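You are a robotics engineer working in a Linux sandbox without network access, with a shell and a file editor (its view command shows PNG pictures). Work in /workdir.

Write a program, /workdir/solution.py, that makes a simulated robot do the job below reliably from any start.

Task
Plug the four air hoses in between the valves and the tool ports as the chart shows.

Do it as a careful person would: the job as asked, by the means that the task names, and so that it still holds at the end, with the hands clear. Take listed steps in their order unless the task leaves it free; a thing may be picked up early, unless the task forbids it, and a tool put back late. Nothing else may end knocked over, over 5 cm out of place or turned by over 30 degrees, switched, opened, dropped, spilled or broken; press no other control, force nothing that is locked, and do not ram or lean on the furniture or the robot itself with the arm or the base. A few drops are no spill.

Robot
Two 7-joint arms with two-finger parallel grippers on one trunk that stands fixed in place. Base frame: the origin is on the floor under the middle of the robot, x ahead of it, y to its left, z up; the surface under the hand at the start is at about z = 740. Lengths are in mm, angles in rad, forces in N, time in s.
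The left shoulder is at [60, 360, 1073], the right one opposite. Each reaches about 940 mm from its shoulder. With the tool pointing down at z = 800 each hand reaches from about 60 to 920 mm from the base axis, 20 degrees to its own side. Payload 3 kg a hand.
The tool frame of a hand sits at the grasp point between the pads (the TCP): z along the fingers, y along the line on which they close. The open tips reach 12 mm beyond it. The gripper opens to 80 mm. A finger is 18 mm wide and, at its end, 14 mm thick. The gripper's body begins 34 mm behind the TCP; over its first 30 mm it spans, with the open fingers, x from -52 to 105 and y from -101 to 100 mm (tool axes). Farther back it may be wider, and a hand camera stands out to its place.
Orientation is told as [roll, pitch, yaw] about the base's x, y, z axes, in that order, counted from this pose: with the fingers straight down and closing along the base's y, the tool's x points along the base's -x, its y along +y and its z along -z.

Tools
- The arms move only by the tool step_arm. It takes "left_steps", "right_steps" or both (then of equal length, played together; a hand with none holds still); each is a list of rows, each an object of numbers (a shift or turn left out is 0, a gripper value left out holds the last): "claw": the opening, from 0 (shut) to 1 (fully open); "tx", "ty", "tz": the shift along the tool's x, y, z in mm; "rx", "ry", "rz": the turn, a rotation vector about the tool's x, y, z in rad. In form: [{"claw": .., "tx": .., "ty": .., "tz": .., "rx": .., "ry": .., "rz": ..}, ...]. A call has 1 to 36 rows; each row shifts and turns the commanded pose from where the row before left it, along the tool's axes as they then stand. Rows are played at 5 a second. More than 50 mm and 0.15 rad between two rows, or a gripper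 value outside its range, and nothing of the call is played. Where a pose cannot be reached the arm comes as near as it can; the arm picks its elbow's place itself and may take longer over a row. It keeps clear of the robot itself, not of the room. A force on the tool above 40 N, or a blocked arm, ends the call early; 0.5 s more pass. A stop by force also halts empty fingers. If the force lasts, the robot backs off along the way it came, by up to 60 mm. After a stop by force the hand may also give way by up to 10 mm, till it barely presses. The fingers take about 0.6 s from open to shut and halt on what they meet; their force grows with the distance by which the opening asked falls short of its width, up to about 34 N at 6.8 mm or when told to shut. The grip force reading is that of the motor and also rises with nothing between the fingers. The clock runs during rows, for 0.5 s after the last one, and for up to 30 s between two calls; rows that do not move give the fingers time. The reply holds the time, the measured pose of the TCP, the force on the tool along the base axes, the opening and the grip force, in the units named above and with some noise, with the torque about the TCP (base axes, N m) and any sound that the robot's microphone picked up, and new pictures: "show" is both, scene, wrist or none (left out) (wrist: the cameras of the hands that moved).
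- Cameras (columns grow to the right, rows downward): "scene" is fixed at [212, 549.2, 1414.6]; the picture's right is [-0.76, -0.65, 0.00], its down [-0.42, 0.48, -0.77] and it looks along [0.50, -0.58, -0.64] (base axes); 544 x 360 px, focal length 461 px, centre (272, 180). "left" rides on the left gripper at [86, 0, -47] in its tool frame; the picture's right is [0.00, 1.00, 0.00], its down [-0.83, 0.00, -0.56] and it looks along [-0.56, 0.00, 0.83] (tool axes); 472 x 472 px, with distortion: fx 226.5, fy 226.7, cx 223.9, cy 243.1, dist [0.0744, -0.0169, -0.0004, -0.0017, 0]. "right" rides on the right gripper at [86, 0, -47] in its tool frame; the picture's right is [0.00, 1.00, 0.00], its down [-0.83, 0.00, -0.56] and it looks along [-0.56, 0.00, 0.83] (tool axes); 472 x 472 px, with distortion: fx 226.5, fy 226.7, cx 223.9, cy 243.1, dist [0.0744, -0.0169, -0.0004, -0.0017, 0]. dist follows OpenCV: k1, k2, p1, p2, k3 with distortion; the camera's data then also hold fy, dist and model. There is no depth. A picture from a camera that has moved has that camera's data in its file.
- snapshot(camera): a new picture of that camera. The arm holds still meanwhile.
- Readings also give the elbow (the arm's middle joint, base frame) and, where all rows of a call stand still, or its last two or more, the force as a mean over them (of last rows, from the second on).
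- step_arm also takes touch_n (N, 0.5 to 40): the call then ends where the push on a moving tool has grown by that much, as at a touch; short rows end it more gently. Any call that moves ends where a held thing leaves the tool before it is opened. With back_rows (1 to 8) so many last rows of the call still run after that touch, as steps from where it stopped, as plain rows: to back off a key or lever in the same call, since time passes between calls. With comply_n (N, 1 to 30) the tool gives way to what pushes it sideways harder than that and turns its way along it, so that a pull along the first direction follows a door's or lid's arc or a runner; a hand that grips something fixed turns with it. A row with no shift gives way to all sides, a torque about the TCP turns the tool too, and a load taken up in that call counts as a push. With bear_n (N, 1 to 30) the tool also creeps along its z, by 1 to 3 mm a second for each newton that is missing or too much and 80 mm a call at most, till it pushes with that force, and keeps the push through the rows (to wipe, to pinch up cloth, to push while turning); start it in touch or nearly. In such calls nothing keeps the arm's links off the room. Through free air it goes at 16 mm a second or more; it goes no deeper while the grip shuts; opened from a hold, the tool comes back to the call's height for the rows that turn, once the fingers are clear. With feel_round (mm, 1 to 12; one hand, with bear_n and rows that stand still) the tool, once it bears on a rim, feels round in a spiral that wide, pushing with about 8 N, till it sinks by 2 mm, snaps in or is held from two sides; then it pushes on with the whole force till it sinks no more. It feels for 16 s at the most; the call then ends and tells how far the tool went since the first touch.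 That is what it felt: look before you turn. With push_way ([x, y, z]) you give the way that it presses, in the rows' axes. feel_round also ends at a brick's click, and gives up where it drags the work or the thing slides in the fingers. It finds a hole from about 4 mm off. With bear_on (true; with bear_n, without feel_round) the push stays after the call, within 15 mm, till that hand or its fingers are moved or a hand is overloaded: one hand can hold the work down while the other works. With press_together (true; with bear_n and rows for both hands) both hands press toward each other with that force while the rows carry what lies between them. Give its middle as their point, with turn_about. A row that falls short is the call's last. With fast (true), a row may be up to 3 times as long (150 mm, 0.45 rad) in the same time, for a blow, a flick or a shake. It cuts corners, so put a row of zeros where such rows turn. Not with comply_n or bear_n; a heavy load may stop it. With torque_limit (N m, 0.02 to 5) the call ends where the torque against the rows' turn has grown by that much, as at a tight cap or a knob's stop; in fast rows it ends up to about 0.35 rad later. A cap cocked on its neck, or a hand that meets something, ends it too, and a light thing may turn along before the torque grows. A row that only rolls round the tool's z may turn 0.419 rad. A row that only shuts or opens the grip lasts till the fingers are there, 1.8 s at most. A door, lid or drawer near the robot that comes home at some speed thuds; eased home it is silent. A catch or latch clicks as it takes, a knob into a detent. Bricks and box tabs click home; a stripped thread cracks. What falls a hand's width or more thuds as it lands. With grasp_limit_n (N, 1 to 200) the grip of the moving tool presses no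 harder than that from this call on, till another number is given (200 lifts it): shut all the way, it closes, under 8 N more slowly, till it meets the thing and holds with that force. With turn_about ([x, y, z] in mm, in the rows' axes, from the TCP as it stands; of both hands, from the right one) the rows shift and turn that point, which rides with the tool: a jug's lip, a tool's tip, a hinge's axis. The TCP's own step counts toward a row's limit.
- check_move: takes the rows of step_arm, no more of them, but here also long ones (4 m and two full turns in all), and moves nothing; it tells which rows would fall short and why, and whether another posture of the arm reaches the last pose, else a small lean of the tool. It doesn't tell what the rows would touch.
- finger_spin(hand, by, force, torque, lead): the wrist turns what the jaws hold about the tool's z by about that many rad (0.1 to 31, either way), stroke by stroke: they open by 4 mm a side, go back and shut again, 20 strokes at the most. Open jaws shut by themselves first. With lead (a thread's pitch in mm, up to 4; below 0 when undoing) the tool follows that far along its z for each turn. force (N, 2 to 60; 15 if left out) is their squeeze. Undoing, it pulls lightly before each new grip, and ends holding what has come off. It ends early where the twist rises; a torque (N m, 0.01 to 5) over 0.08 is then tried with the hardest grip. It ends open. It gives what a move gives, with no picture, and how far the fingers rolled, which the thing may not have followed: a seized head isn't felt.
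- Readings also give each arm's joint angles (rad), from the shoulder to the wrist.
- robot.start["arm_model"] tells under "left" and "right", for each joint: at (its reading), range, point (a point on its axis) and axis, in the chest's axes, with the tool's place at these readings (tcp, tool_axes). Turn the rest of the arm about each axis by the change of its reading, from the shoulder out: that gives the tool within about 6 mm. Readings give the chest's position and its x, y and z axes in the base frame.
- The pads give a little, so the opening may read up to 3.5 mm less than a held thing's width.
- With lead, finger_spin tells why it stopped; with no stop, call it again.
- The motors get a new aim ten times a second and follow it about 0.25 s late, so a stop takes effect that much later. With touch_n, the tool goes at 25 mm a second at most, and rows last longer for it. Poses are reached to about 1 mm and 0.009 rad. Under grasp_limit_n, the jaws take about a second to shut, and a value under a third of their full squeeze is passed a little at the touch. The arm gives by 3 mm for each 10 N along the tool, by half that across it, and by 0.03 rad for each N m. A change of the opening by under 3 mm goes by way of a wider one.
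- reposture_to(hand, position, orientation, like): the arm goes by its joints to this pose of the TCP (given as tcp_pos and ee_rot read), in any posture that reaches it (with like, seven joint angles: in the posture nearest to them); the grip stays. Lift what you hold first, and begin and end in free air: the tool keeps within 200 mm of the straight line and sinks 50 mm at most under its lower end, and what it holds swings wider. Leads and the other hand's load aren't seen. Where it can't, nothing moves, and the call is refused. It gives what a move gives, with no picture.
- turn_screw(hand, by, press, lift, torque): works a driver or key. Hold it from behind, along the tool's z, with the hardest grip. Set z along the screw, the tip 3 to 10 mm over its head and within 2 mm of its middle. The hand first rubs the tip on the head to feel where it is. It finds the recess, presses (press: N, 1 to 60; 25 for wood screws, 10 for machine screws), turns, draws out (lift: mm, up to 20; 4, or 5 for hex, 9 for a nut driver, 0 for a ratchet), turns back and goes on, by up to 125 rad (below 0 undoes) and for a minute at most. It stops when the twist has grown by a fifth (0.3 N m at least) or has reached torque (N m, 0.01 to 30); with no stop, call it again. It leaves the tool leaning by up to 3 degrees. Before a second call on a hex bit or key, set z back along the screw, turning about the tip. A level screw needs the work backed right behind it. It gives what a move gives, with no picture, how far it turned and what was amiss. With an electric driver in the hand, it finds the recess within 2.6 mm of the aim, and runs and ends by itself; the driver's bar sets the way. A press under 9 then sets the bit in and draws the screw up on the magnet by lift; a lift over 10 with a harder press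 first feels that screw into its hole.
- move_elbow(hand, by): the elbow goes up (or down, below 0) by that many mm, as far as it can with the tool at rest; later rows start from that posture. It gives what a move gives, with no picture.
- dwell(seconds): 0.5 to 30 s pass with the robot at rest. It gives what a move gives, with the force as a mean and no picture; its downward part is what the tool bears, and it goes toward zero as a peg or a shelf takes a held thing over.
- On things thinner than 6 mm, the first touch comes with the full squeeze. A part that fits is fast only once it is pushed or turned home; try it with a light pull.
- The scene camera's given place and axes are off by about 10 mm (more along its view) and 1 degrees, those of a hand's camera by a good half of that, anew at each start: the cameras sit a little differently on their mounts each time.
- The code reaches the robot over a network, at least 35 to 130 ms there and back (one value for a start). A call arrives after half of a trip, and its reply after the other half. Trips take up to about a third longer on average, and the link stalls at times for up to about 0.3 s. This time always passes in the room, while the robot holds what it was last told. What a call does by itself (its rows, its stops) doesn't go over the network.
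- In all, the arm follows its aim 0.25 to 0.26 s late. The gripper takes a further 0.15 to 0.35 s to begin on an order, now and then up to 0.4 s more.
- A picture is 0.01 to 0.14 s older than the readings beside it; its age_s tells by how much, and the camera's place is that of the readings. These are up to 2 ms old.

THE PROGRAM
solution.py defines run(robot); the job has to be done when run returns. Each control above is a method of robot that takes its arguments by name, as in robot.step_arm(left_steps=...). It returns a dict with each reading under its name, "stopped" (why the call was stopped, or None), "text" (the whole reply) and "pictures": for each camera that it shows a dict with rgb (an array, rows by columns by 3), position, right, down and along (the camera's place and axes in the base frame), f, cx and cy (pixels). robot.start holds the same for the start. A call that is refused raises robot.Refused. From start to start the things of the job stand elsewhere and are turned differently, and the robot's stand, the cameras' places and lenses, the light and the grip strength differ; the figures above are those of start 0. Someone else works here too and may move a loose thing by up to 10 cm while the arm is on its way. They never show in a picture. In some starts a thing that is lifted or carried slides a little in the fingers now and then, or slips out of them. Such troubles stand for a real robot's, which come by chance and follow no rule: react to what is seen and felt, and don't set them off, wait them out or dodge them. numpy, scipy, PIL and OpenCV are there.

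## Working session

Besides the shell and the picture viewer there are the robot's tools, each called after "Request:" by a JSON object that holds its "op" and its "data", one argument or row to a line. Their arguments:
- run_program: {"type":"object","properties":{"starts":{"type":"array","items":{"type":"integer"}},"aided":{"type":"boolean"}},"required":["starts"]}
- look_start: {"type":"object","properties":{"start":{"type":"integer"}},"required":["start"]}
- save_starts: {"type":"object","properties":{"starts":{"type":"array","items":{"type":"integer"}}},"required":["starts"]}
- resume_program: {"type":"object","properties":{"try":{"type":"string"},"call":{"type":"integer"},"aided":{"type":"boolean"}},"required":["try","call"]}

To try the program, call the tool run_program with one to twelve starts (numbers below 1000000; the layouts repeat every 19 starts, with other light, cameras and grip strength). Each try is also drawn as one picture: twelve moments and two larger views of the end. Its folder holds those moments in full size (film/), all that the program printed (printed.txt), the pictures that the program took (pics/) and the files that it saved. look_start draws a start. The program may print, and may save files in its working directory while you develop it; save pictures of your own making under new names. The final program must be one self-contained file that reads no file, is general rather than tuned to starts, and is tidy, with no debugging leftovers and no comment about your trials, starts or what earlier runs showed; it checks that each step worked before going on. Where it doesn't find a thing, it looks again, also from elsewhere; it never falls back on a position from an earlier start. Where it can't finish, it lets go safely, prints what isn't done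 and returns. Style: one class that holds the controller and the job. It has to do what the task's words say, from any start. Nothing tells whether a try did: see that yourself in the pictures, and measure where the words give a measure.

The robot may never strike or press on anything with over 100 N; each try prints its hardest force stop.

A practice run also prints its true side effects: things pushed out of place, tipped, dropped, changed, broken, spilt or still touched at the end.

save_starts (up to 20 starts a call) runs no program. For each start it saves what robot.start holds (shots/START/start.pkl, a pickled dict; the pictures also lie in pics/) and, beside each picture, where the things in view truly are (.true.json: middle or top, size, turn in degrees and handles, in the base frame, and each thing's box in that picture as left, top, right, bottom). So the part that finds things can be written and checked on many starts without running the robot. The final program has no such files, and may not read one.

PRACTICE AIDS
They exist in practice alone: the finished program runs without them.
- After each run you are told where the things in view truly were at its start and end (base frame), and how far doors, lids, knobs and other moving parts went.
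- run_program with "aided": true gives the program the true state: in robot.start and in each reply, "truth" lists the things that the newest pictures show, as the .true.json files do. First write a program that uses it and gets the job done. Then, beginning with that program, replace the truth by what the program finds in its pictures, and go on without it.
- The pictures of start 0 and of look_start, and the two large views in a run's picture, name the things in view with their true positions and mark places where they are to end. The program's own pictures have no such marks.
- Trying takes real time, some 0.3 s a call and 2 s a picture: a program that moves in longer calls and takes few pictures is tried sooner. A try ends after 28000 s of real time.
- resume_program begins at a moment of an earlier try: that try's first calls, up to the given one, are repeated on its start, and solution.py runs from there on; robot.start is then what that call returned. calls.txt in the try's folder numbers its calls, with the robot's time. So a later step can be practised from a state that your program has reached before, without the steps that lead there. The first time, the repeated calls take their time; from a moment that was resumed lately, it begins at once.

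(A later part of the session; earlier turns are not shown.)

```bash
cd /workdir && cat src/50_hands.py src/55_table.py
```

```text
    # ------------------------------------------------------------------ taking and plugging in

    def chance(self):
        """A random cost that grows with the troubles, so that a choice which failed is not made for ever."""
        return 0.6 * min(self.troubles, 4) * self.random.random()

    def grasp_options(self, plug, angles):
        """Ways to take a plug by its sleeve, or a piece of hose; the least crowded first.

        At an angle over 180 the camera is on the hose's side of the fingers."""
        options, direction, level = [], plug.direction, plug.lying
        first = self.unit(UP - direction * direction[2] if abs(direction[2]) < 0.9 else np.cross([0, 1, 0], direction))
        floor, widths = float(self.ground(plug.centre)), (26.0, 18.0) if plug.behind else (OPENING, 26.0, 21.0)
        for roll, angle in itertools.product((0, -12, 12, -25, 25) if level else range(0, 360, 10), angles):
            side = Rotation.from_rotvec(direction * np.radians(roll)).apply(first)
            axes = self.frame(direction, side, angle) if angle < 180 else self.frame(-direction, side, angle - 180)
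            p = plug.centre - 3.5 * direction + (6.5 if angle < 70 or plug.behind else 5.0) * side
            lowest = p[2] + 12 * axes[2, 2] - 9 * abs(axes[2, 0]) - (OPENING / 2 + 14) * abs(axes[2, 1])
            lift = max(0.0, floor - lowest)
            if axes[2, 2] < 0.05 and abs(self.azimuth(axes) - 180) < 125 and lift < 3.5:
                cost = 0.5 * lift + 0.03 * abs(roll) * level + 4 * max(0, axes[2, 2] + 0.35) + self.chance()
                options += [Record(plug=plug, pose=(p + lift * UP, axes), angle=angle, width=width, low=lowest < floor + 2,
                                   cost=cost + 0.8 * rank) for rank, width in enumerate(widths)]
        for width in widths if options else ():
            chosen = [option for option in options if option.width == width]
            poses = [(option.pose[0] - back * option.pose[1][:, 2], option.pose[1]) for option in chosen for back in (0, 22, 50)]
            crowded = self.crowding(poses, width).reshape(-1, 3).max(1)
            for option, cost in zip(chosen, crowded + self.pinching(poses[::3], width, plug)):
                option.cost += cost
        return sorted(options, key=lambda option: option.cost)

    def drift(self, hand, plug):
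        """How far a plug or piece of hose is from where it was taken to be, seen from close by."""
        if plug.seated:
            return np.zeros(3)
        view = self.snap(hand)
        if plug.behind:
            shifts = np.outer(np.arange(-8, 8.1, 0.5), self.pose(hand)[1][:, 1])
            seen = self.shows(view, plug.colour, plug.centre + shifts)
            if seen.sum() > 3:
                return shifts[seen].mean(0)
        else:
            now = self.refine_plug([*plug.views, view, view], plug.colour, plug.centre, plug.direction, plug.lying)
            if self.certainty([view], now) > 0.28 and np.linalg.norm(now.centre - plug.centre) < 7:
                return now.centre - plug.centre
        raise Trouble(f"the {plug.colour} hose is no longer where it was")

    def take(self, hand, option):
        """Takes the plug as planned; False if the arm cannot get there. Only a ready grip is fit for plugging in."""
        plug, (p, axes) = option.plug, option.pose
        self.use(hand)
        way = self.route(hand, (p - 50 * axes[:, 2], axes), onward=[option.pose])
        if way is None:
            return False
        self.set_opening(hand, option.width)
        self.move({hand: way}, step=30)
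        p = p + self.drift(hand, plug) * [1, 1, not option.low]
        if not self.creep(hand, p - 6 * axes[:, 2] + 2 * option.low * UP, axes, step=10):
            raise Trouble(f"the {hand} hand did not get to the {plug.colour} plug")
        self.creep(hand, p + 3 * option.low * UP, axes, touch=4, step=2)
        if option.low and not self.creep(hand, p - 1.5 * UP, axes, touch=3, step=0.7):
            rise = 1.2 if plug.behind else 0.5 if option.angle == GRIP_ANGLE else 2.0
            self.move({hand: [(self.pose(hand)[0] + rise * UP, axes)]})
        width = self.set_opening(hand, 0)
        if self.state["stopped"]:
            self.move({hand: [(self.pose(hand)[0] + UP, axes)]})
            width = self.set_opening(hand, 0)
        if not (2 < width < 8 if plug.behind else 12 < width < 19.5):
            raise Trouble(f"the fingers missed the {plug.colour} plug")
        grip = self.grip[hand] = self.usual_grip(plug.colour, option.angle)
        grip.behind, grip.troubles = plug.behind, self.troubles
        grip.ready = option.angle == GRIP_ANGLE and 12 < width < 16.3
        self.loose.pop(plug.colour, None)
        return True

    @staticmethod
    def usual_grip(colour, angle=GRIP_ANGLE, beyond=7.3):
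        a = np.radians(angle)
        direction, side = np.array([np.sin(a), 0, np.cos(a)]), np.array([np.cos(a), 0, -np.sin(a)])
        return Record(colour=colour, centre=3.5 * direction - beyond * side, direction=direction, angle=angle)

    def let_go(self, hand, width=27.0):
        self.grip.pop(hand, None)
        self.set_opening(hand, width)
        p, axes = self.pose(hand)
        self.creep(hand, p - 55 * axes[:, 2], touch=10, step=10)

    def upright_pose(self, grip, tip, azimuth):
        """The pose of the hand that holds the plug upright with its tip there."""
        axes = self.leaning(azimuth, grip.angle)
        return tip - axes @ (grip.centre + TIP * grip.direction), axes

    def held(self, hand):
        """The plug in a hand, in the base frame."""
        grip, (p, axes) = self.grip[hand], self.pose(hand)
        centre, direction = p + axes @ grip.centre, axes @ grip.direction
        return Record(colour=grip.colour, centre=centre, direction=direction, tip=centre + TIP * direction)

    def press(self, hand, force, way, rows, **options):
        return self.play({hand: [{}] * rows}, bear_n=force, push_way=(way @ self.pose(hand)[1]).tolist(), **options)

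    def push_home(self, hand, mouth):
        """Presses the plug in and rocks it where it sticks. True if it is home and withstands a light pull."""
        self.press(hand, 22, -UP, 8)
        for (axis, size), way in itertools.product((("ry", 0.09), ("rx", 0.06)), (-1, 1, 1, -1)):
            if not self.snapped:
                p, axes = self.pose(hand)
                self.play({hand: [{axis: way * size / 4}] * 4 + [{}] * 2}, bear_n=24, push_way=(-UP @ axes).tolist(),
                          turn_about=((mouth - p) @ axes).tolist())
        self.press(hand, 2, -UP, 5)
        home = self.pose(hand)[0]
        if "pop" in (self.press(hand, 3, UP, 11).get("heard") or "") or self.pose(hand)[0][2] - home[2] > 3.5:
            return False
        self.press(hand, 24, -UP, 7)
        self.press(hand, 2, -UP, 4)
        if not self.snapped:
            self.check_grip(hand)
        return self.snapped or self.held(hand).tip[2] < mouth[2] - STEM + 2

    def plug_in(self, hand, key, azimuth):
        """From above the socket: feels the plug into it, presses it home and lets go.

        Further tries allow for a plug that sits deeper, shallower or turned in the fingers."""
        grip, mouth = self.grip[hand], self.socket(*key)
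        for beyond, turn in ((7.3, 0), (11.3, 0), (3.3, 0), (7.3, 10), (7.3, -10), (7.3, 0)):
            vars(grip).update(vars(self.usual_grip(grip.colour, GRIP_ANGLE + turn, beyond)))
            self.check_grip(hand)
            self.snapped &= self.held(hand).tip[2] < mouth[2] - 8
            self.creep(hand, *self.upright_pose(grip, mouth + 4 * UP, azimuth), touch=4, step=4)
            try:
                self.press(hand, 5, -UP, 4, feel_round=5)
                home = self.held(hand).tip[2] < mouth[2] - 3 and self.push_home(hand, mouth)
            except Trouble:
                self.grip.pop(hand, None)
                self.set_opening(hand, 27.0)
                if not 12 < self.set_opening(hand, 0) < 19.5:
                    raise
                self.grip[hand], grip.ready, self.snapped = grip, True, False
                home = self.push_home(hand, mouth)
            if home:
                self.seated[key] = grip.colour
                return self.let_go(hand)
            self.creep(hand, self.pose(hand)[0] + (mouth[2] + 12 - self.held(hand).tip[2]) * UP, touch=10)
        grip.ready = False
        raise Trouble(f"the {grip.colour} plug did not go into its socket")

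    # ------------------------------------------------------------------ from the table

    def scan(self, hand, y, colours, lying=True):
        """Looks over the table this far to the left of the ports. Returns the views and the loose plugs by colour."""
        middle = self.on_block("port", [0, y, 5])
        stances = ((0, -15, 310), (-35, -5, 310), (35, -10, 330), (0, 0, 380), (-60, 0, 350))
        views = self.look(hand, middle, [(180 - SIDE[hand] * turn, tilt, distance + further)
                                         for further in (0, 130) for turn, tilt, distance in stances], 2)
        found, low, high = {}, middle - [200, 220, -3], middle + [200, 220, 18 if lying else 90]
        for colour in colours if views else ():
            plugs = [plug for plug in self.find_plugs(views, colour, low, high, lying)
                     if plug.score > (0.4 if lying else 0.46) and plug.centre[2] > self.ground(plug.centre)][:2]
            if plugs:
                found[colour], self.side[colour] = plugs, HANDS[int(plugs[0].centre[1] < self.blocks["port"][1])]
                self.loose[colour] = self.hose_points(views[0], colour, plugs)
        return views, found

    def search(self, colour, colours):
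        """Looks where the hose was last seen, then everywhere else. Returns the hand, its views and the plugs."""
        near = self.side.get(colour, HANDS[0])
        for hand, y, lying in ((near, 320, True), (near, 260, False), (near, 40, False), (self.other(near), 320, True),
                               (self.other(near), 260, False), (self.other(near), 40, False), (near, 430, False)):
            views, found = self.scan(hand, SIDE[hand] * y, colours, lying)
            if colour in found:
                return hand, views, found
        raise Trouble(f"the {colour} hose was not found")

    def rank(self, colour):
        """Inner ports first, the furthest from the hose first: the hand needs the row beside a port free."""
        port = self.chart[colour]["port"]
        return 10 * (port in (0, 3)) + (port if self.side.get(colour) == "right" else 3 - port) / 3

    def pick_up(self, colours):
        """Takes whichever of the hoses that are due lies freest: ready to plug in if it can, else from above."""
        self.colour = min(colours, key=self.rank)
        hand, views, found = self.search(self.colour, colours)
        options = []
        for colour, plugs in found.items():
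            covered = any(sum(self.covers(view, other, colour) - 2 * self.covers(view, colour, other) for view in views) > 3
                          for other in set(found) - {colour})
            grasps = [(strand, (90, 270), 4.5 + strand.behind / 100 + 5 * strand.double) for strand in self.strands(views, plugs)]
            for plug in plugs:
                inner = any(SIDE[hand] * (twin.centre - plug.centre) @ np.cross(UP, plug.direction) < -1 for twin in plugs)
                grasps += [(plug, (GRIP_ANGLE,), 0.8 * inner), (plug, (90, 75, 105, 270), 2.5 + 0.8 * inner)]
            for plug, angles, bother in grasps:
                for option in self.grasp_options(plug, angles)[:2]:
                    option.cost += bother + 4 * covered + self.rank(colour)
                    options.append(option)
        for option in sorted(options, key=lambda option: option.cost)[:16]:
            self.colour = option.plug.colour
            if self.take(hand, option):
                return
        raise Trouble(f"the {self.colour} hose is out of reach")

    def put_down(self, hand):
        """Lays a hose that has no end in a socket back on the table."""
        self.dangle(hand)
        p, axes = self.pose(hand)
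        place = self.on_block("valve", [70, SIDE[hand] * 350, 110])
        self.glide(hand, [(p - 120 * UP, axes), (place, axes)])
        self.creep(hand, place - 60 * UP, touch=4, step=8)
        self.side[self.colour] = hand
        self.let_go(hand, OPENING)
```

```bash
cd /workdir && cat src/60_plan.py src/70_job.py; cat tmp/ed.py
```

```text
    # ------------------------------------------------------------------ from hand to hand

    def holding(self, grip, azimuth, slope):
        """Tool axes in which the plug's tip points that many degrees from straight down, towards the azimuth."""
        if grip.angle > 180:
            return self.leaning(azimuth + 180, slope + grip.angle - 360)
        return self.leaning(azimuth, grip.angle - slope)

    def hangs_free(self, holder):
        p = self.pose(holder)[0]
        return abs(p[1] - self.blocks["port"][1]) > 190 and p[2] > self.table + 345

    def dangle(self, holder):
        """Lifts a hose until its other plug hangs beside the blocks, towards the other hand."""
        grip, (p, axes) = self.grip[holder], self.pose(holder)
        goal, tilt = self.on_block("port", [-10, SIDE[holder] * 345, 400]), np.degrees(np.arcsin(-axes[2, 0]))
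        inward = self.unit((self.resting(holder)[0] - p) * [1, 1, 0])
        self.use(holder)
        for back, lean, turn, slope in itertools.product((0, 110, 220), (-15, tilt), (90, 55), (GRIP_ANGLE, 70)):
            if self.ground(p, 30) > self.table or SIDE[holder] * (goal[1] - p[1]) > 200:
                level = self.table + ARCH_TOP + 260
                stops = [np.r_[p[:2], level] + back * inward, np.r_[goal[:2], level]]
            else:
                stops = [np.r_[goal[0] - back, p[1], goal[2] - 30], goal]
            lifted = self.leaning(self.azimuth(axes), lean)
            final = self.holding(grip, 180 - SIDE[holder] * turn, slope + grip.behind / 2)
            up = [(p + 20 * (p[2] < self.table + 200) * UP, axes), (stops[0], lifted)]
            over = [(np.mean(stops, 0), self.midway(lifted, final)), (stops[1], final), (goal, final)]
            if self.reachable({holder: up + over}):
                self.glide(holder, up)
                return self.glide(holder, over)
        raise Trouble(f"the {holder} hand cannot lift the hose")

    def settle(self, holder):
        """Waits until the hanging plug is still, and returns a view of it."""
        view = self.snap(holder)
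        for _ in range(6):
            self.state.update(self.robot.dwell(seconds=2.3))
            last, view = view, self.snap(holder)
            change = cv2.GaussianBlur(view.rgb.astype(np.float32) - last.rgb, (0, 0), 1.5)
            if (abs(change - np.median(change, (0, 1))).max(2) > 14).sum() < 25:
                break
        return view

    @staticmethod
    def hanging(held, plug, blur):
        """Points along a hose from its hanging plug over its bend to the held one, as soft_things gives them."""
        t, bend = np.linspace(0.06, 1, 18)[:, None], plug.centre - LEG * plug.direction
        return np.concatenate([np.c_[end + t * (bend - end), 3 + blur + 30 * t * t, 0.15 - 0.1 * t] for end in (plug.centre, held.centre)])

    def hanging_end(self, holder, guess, facing):
        """Finds the plug that hangs about as guessed from the hose in this hand, or None."""
        taker, held = self.other(holder), self.held(holder)
        self.loose[held.colour] = self.hanging(held, guess, 50)
        views = [self.settle(holder)]
        for turns, tilts in (((35, 50, 20), (50, 65, 35)), ((-15, 0, -30), (60, 50, 70)),
                             ((10, 25, -5), (70, 50)), ((55, -30), (60, 35))):
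            views += self.look(taker, guess.centre, [(facing + SIDE[taker] * turn, tilt, distance) for distance in (300, 350)
                                                     for turn in turns for tilt in tilts], 1, dip=20)
            if len(views) < 3:
                continue
            plugs = []
            for plug in self.find_plugs(views, held.colour, guess.centre - 140, guess.centre + 140):
                clear = [view for view in views if self.certainty([view], plug) > 0.42]
                below = self.ground(plug.centre, 5) < plug.centre[2] < held.centre[2] - 35
                if len(clear) > 1 and plug.direction[2] < -0.3 and below:
                    plugs.append(self.refine_plug(clear, held.colour, plug.centre, plug.direction))
            if plugs:
                plug = min(plugs, key=lambda plug: plug.centre[2] - 300 * plug.score)
                plug.bow = self.bow(views, plug)
                self.loose[held.colour] = np.concatenate([*map(self.plug_points, plugs), self.hanging(held, plug, 0)])
                return plug
        return None

    def take_hanging(self, holder, plug, facing):
        """The free hand takes a hanging plug, from about that azimuth; False if it cannot.

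        It keeps off the side to which the hose bows, where it would push the plug away."""
        options = [option for option in self.grasp_options(plug, (GRIP_ANGLE,)) if option.width == OPENING] if plug else []
        for option in options:
            axes = option.pose[1]
            option.cost += (0.04 * abs(self.azimuth(axes) - facing) + 1.5 * max(0, -axes[:, 2] @ plug.bow - 4.5)
                            + 0.3 * max(0, HAND_GAP + 10 - self.between(self.pose(holder), option.pose)))
        return any(option.cost < 4 + min(self.troubles, 4) and self.take(self.other(holder), option)
                   for option in sorted(options, key=lambda option: option.cost)[:6])

    def take_other_end(self, holder):
        """The free hand takes the plug that hangs from the hose; the holder brings it to where that is easy."""
        if not self.hangs_free(holder):
            self.dangle(holder)
        (p, axes), held = self.pose(holder), self.held(holder)
        side = np.sign(p[1] - self.blocks["port"][1])
        spot = self.on_block("port", [-60, side * 255, 230] if side == SIDE[holder] else [-25, side * 330, 250])
        facing = 180 + SIDE[holder] * (50 if side == SIDE[holder] else 70)
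        level = held.direction * [1, 1, 0]
        out = -self.unit(level + 0.3 * self.heading(self.azimuth(axes)))
        guess = Record(centre=held.centre + 100 * out - (80 + 110 * np.linalg.norm(level)) * UP, direction=self.unit(-UP - 0.4 * out))
        for _ in range(2):
            plug = self.hanging_end(holder, guess, facing)
            if self.take_hanging(holder, plug, facing):
                return
            self.use(holder)
            p, axes = self.pose(holder)
            shift = spot - plug.centre if plug else self.random.uniform(-30, 30, 3) + (self.table + 440 - p[2]) * UP
            shift *= next((part for part in (1, 0.6, 0.3) if self.reachable({holder: [(p + part * shift, axes)]})), 0)
            self.glide(holder, [(p + shift, axes)])
            guess = plug or Record(centre=guess.centre - 70 * UP, direction=guess.direction)
            guess.centre = guess.centre + shift
        raise Trouble(f"the other end of the {self.colour} hose could not be taken")

    def hand_over(self, giver):
        """Lets the plug that is not held ready hang down from the other hand, to take it anew."""
        keeper = self.other(giver)
        p, axes = self.pose(keeper)
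        place, azimuth = np.r_[p[:2], max(p[2], self.table + 390)], self.azimuth(axes)
        away = self.bearing(self.pose(giver)[0] - p)
        if SIDE[giver] * (p[1] - self.blocks["port"][1]) > 190:
            place = self.on_block("port", [-80, SIDE[giver] * 235, 390])
            azimuth, away = 180 + SIDE[giver] * 45, SIDE[giver] * 60
        self.partner = np.zeros((0, 5))
        for turn, slope, out in itertools.product((90, 55), (20, GRIP_ANGLE), (160, 200)):
            beside = place + out * self.heading(away) - 40 * UP
            goals = {keeper: (place, self.holding(self.grip[keeper], azimuth, 0)),
                     giver: (beside, self.holding(self.grip[giver], 180 - SIDE[giver] * turn, slope))}
            ways = {hand: [goal] for hand, goal in goals.items()}
            if self.between(*goals.values()) > HAND_GAP and self.reachable(ways):
                self.move(ways, step=15, turn=0.08)
                break
        self.let_go(giver, OPENING)

    # ------------------------------------------------------------------ to the sockets

    def leans(self, hand, grip, key):
        """The azimuths from which a hand can bring a plug down into a socket, with how crowded each is; best first."""
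        mouth = self.socket(*key)
        poses = [self.upright_pose(grip, mouth + rise * UP, azimuth) for azimuth in LEANS[hand] for rise in (-14, 25, 70, 130, 200)]
        crowded = (self.crowding(poses, 27.0, 2.0, held=grip.colour)
                   + 0.1 * self.crowding(poses, 27.0, 12.0, held=grip.colour))
        costs = crowded.reshape(-1, 5).max(1) + 0.004 * abs(LEANS[hand] - 180 + SIDE[hand] * 70)
        return sorted(zip(costs, LEANS[hand]))

    def carrying(self, goals, back):
        """The ways on which both hands carry a hose to their goals (tip, azimuth).

        They go up and that far back towards the robot, across above the other hoses, and down."""
        level = self.table + ARCH_TOP + 30
        tips = np.array([[self.held(hand).tip for hand in HANDS], [goals[hand][0] for hand in HANDS]])
        middles, spans = tips.mean(1), (tips[:, 1] - tips[:, 0]) * [1, 1, 0]
        middles[0] -= back * self.unit(middles[0] * [1, 1, 0])
        bearings = self.bearing(spans[0]) + np.array([0, self.wrap(self.bearing(spans[1]) - self.bearing(spans[0]))])
        widths = [max(190.0, np.linalg.norm(spans[0])), np.linalg.norm(spans[1])]
        ways = {}
        for index, hand in enumerate(HANDS):
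            stops = np.c_[middles[:, :2], bearings, widths, [self.azimuth(self.pose(hand)[1]), goals[hand][1]]]
            ways[hand], extra = [], tips[1, index, 2] - tips[1, :, 2].min()
            for part, height in ((0, max(level, tips[0, index, 2])), (0.33, level), (0.67, level), (1, level + extra)):
                x, y, bearing, width, azimuth = stops[0] + part * (stops[1] - stops[0])
                tip = [x, y, height] + (index - 0.5) * width * self.heading(bearing)
                ways[hand].append(self.upright_pose(self.grip[hand], tip, azimuth))
            ways[hand].append(self.upright_pose(self.grip[hand], *goals[hand]))
        return ways

    def carry(self, colour):
        """Brings one plug over its socket and the other near its own. Returns the hand that goes first."""
        self.partner, plans = np.zeros((0, 5)), []
        for keys in itertools.permutations(self.chart[colour].items()):
            keys = dict(zip(HANDS, keys))
            for leans in itertools.product(*(self.leans(hand, self.grip[hand], keys[hand])[:3] for hand in HANDS)):
                azimuths = {hand: azimuth for hand, (_, azimuth) in zip(HANDS, leans)}
                for first, (out, rise) in itertools.product(HANDS, ((0, 0), (50, 20), (100, 40), (140, 60))):
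                    waiting = {hand: (hand != first) * (out * self.heading(azimuths[hand]) + rise * UP) for hand in HANDS}
                    goals = {hand: (self.socket(*keys[hand]) + 25 * UP + waiting[hand], azimuths[hand]) for hand in HANDS}
                    low = {hand: self.upright_pose(self.grip[hand], tip - 39 * (hand == first) * UP, azimuth)
                           for hand, (tip, azimuth) in goals.items()}
                    gap = self.between(*low.values())
                    plans.append(Record(cost=sum(cost for cost, _ in leans) + 0.01 * out + 0.1 * max(0, HAND_GAP - gap),
                                        keys=keys, goals=goals, low=low, first=first))
        for plan, back in itertools.product(sorted(plans, key=lambda plan: plan.cost)[:20], (0, 70, 140)):
            ways = self.carrying(plan.goals, back)
            if self.reachable({hand: [*way, plan.low[hand]] for hand, way in ways.items()}):
                for hand in HANDS:
                    self.grip[hand].key, self.grip[hand].azimuth = plan.keys[hand], plan.goals[hand][1]
                self.move({hand: way[:-1] for hand, way in ways.items()}, step=20, turn=0.08)
                self.move({hand: way[-1:] for hand, way in ways.items()}, step=15, turn=0.08)
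                return plan.first
        self.grip[HANDS[self.troubles % 2]].ready = False
        raise Trouble(f"no way was found for the {colour} hose")

    def finish(self, hand):
        """Plugs in the end that is left once the other one is seated."""
        grip = self.grip[hand]
        key = next(key for key in self.chart[grip.colour].items() if key not in self.seated)
        mouth = self.socket(*key)
        self.use(hand)
        now = self.azimuth(self.pose(hand)[1])
        for _, azimuth in sorted(self.leans(hand, grip, key), key=lambda lean: lean[0] + 0.02 * abs(lean[1] - now))[:5]:
            way = self.route(hand, self.upright_pose(grip, mouth + 25 * UP, azimuth), load=self.load(grip), heights=(0, 30),
                             onward=[self.upright_pose(grip, mouth - 14 * UP, azimuth)], held=grip.colour, limit=12.0)
            if way:
                self.move({hand: way}, step=12, turn=0.08)
                return self.plug_in(hand, key, azimuth)
        raise Trouble(f"no way was found for the free end of the {grip.colour} hose")

    @staticmethod
    def load(grip):
        """The held plug with its hose as a box in the tool frame."""
        return [(grip.centre - 45 * grip.direction, (8, 8, 82), grip.angle)]

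    # ------------------------------------------------------------------ the job

    def connected(self, colour):
        return all(key in self.seated for key in self.chart[colour].items())

    def due(self):
        return [colour for colour in COLOURS if not self.connected(colour) and self.steps[colour] < PATIENCE]

    def inspect(self):
        """Looks at the sockets from both sides, and forgets the plugs that are no longer in them."""
        middle, views = np.mean([self.socket(*key) for key in itertools.product(BLOCKS, range(4))], 0), []
        for hand, turns in itertools.product(HANDS, ((85, 70, 100), (30, 15, 45))):
            views += self.look(hand, middle, [(180 - SIDE[hand] * turn, tilt, distance) for distance in (330, 390)
                                              for turn in turns for tilt in (20, 10)], 1)
        rises = np.arange(-2, 12, 0.5)
        for key, colour in list(self.seated.items()) if len(views) > 2 else ():
            centres = self.socket(*key) + np.outer(TIP - STEM + rises, UP)
            scores = self.plug_score(views, colour, centres, np.tile(-UP, (len(rises), 1)), 1.0)
            if scores[rises < 4].max() < max(0.17, scores.max() - 0.05):
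                print(f"A {colour} plug has come out.")
                del self.seated[key]
        self.doubt = False

    def unplug(self, colour):
        """Draws the only seated plug of a hose out again with a light pull, so that the hose can be handled afresh."""
        key = next(key for key in self.chart[colour].items() if key in self.seated)
        self.colour, self.doubt, self.partner = self.seated.pop(key), True, np.zeros((0, 5))
        mouth, grip = self.socket(*key), self.usual_grip(colour)
        leans = sorted((cost + self.chance(), hand, azimuth) for hand in HANDS for cost, azimuth in self.leans(hand, grip, key))
        self.seated[key] = colour
        plug = Record(colour=colour, seated=True, behind=0.0)
        for _, hand, azimuth in leans[:10]:
            if self.take(hand, Record(plug=plug, pose=self.upright_pose(grip, mouth - STEM * UP, azimuth),
                                      angle=GRIP_ANGLE, width=27.0, low=False)):
                for force in (9, 13, 17, 17):
                    self.press(hand, force, UP, 6)
                    if self.held(hand).tip[2] > mouth[2] - 5:
                        del self.seated[key]
                        self.doubt = False
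                        return self.creep(hand, self.pose(hand)[0] + 200 * UP, touch=5, step=10)
                del self.grip[hand]
                break
        raise Trouble(f"the {colour} plug could not be drawn out")

    def advance(self, colours):
        """Does the next step, whatever state the hoses are in."""
        hands, loosely = list(self.grip), [hand for hand, grip in self.grip.items() if not grip.ready]
        begun = [colour for colour in colours if colour in self.seated.values()]
        if not hands:
            if self.doubt:
                self.inspect()
            elif begun:
                self.unplug(begun[0])
            else:
                self.pick_up(colours)
        elif self.colour in begun:
            (self.let_go if loosely else self.finish)(hands[0])
        elif len(hands) == 1:
            (self.put_down if self.troubles > self.grip[hands[0]].troubles + 2 else self.take_other_end)(hands[0])
        elif loosely:
            self.hand_over(loosely[0])
        else:
            first = self.carry(self.colour)
            self.plug_in(first, self.grip[first].key, self.grip[first].azimuth)

    def attempt(self, step, *arguments):
        """Tries a step, and tells whether it went without trouble."""
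        try:
            step(*arguments)
        except (Trouble, self.robot.Refused, ValueError, cv2.error) as trouble:
            print(f"Trouble: {trouble}")
            return False
        return True

    def recover(self):
        """Backs off the hands that hold nothing."""
        for hand in HANDS:
            if hand not in self.grip and self.miss(hand, self.resting(hand)) > 50:
                self.let_go(hand, max(27.0, self.state[hand + "_width"]))

    def give_up(self):
        """Lets go of the hose at hand; unless an end is seated, it is first laid on the table."""
        for hand in list(self.grip):
            if len(self.grip) > 1 or self.colour in self.seated.values() or not self.attempt(self.put_down, hand):
                self.attempt(self.let_go, hand, OPENING)

    def work(self):
        """Goes on step by step until every hose is connected or has used up its steps."""
        while (colours := self.due()) or self.doubt:
            seated = len(self.seated)
            if not self.attempt(self.advance, colours):
                self.troubles += 1
                self.attempt(self.recover)
                if not colours:
                    break
            elif len(self.seated) > seated:
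                self.troubles = 0
                self.doubt |= len(self.seated) == 2 * len(COLOURS)
            if colours:
                self.steps[self.colour if self.colour in colours else colours[0]] += 1
            if self.steps[self.colour] >= PATIENCE:
                self.give_up()

    def prepare(self):
        self.survey()
        for hand in HANDS[::-1]:
            self.scan(hand, SIDE[hand] * 320, COLOURS)

    def run(self):
        if any(self.attempt(self.prepare) for _ in range(3)):
            self.work()
        for hand in HANDS:
            self.attempt(self.rest, hand)
        missing = [colour for colour in COLOURS if not (self.chart and self.connected(colour))]
        print(f"Not plugged in: {', '.join(missing)}." if missing else "All four hoses are plugged in.")


def run(robot):
    HoseJob(robot).run()
def rep(p,old,new):
    p='/workdir/'+p; s=open(p).read(); assert s.count(old)==1,(p,old,s.count(old)); open(p,'w').write(s.replace(old,new))
def method(p,name,new):
    """replace a whole method (with decorator) by new text"""
    import re
    p='/workdir/'+p; s=open(p).read()
    m=re.search(r'(    @staticmethod\n)?    def '+name+r'\(.*?(?=^    (?:def |@|# ---)|^\S|\Z)',s,re.S|re.M); assert m,name
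    open(p,'w').write(s[:m.start()]+(new.strip('\n')+'\n\n' if new else '')+s[m.end():])
```

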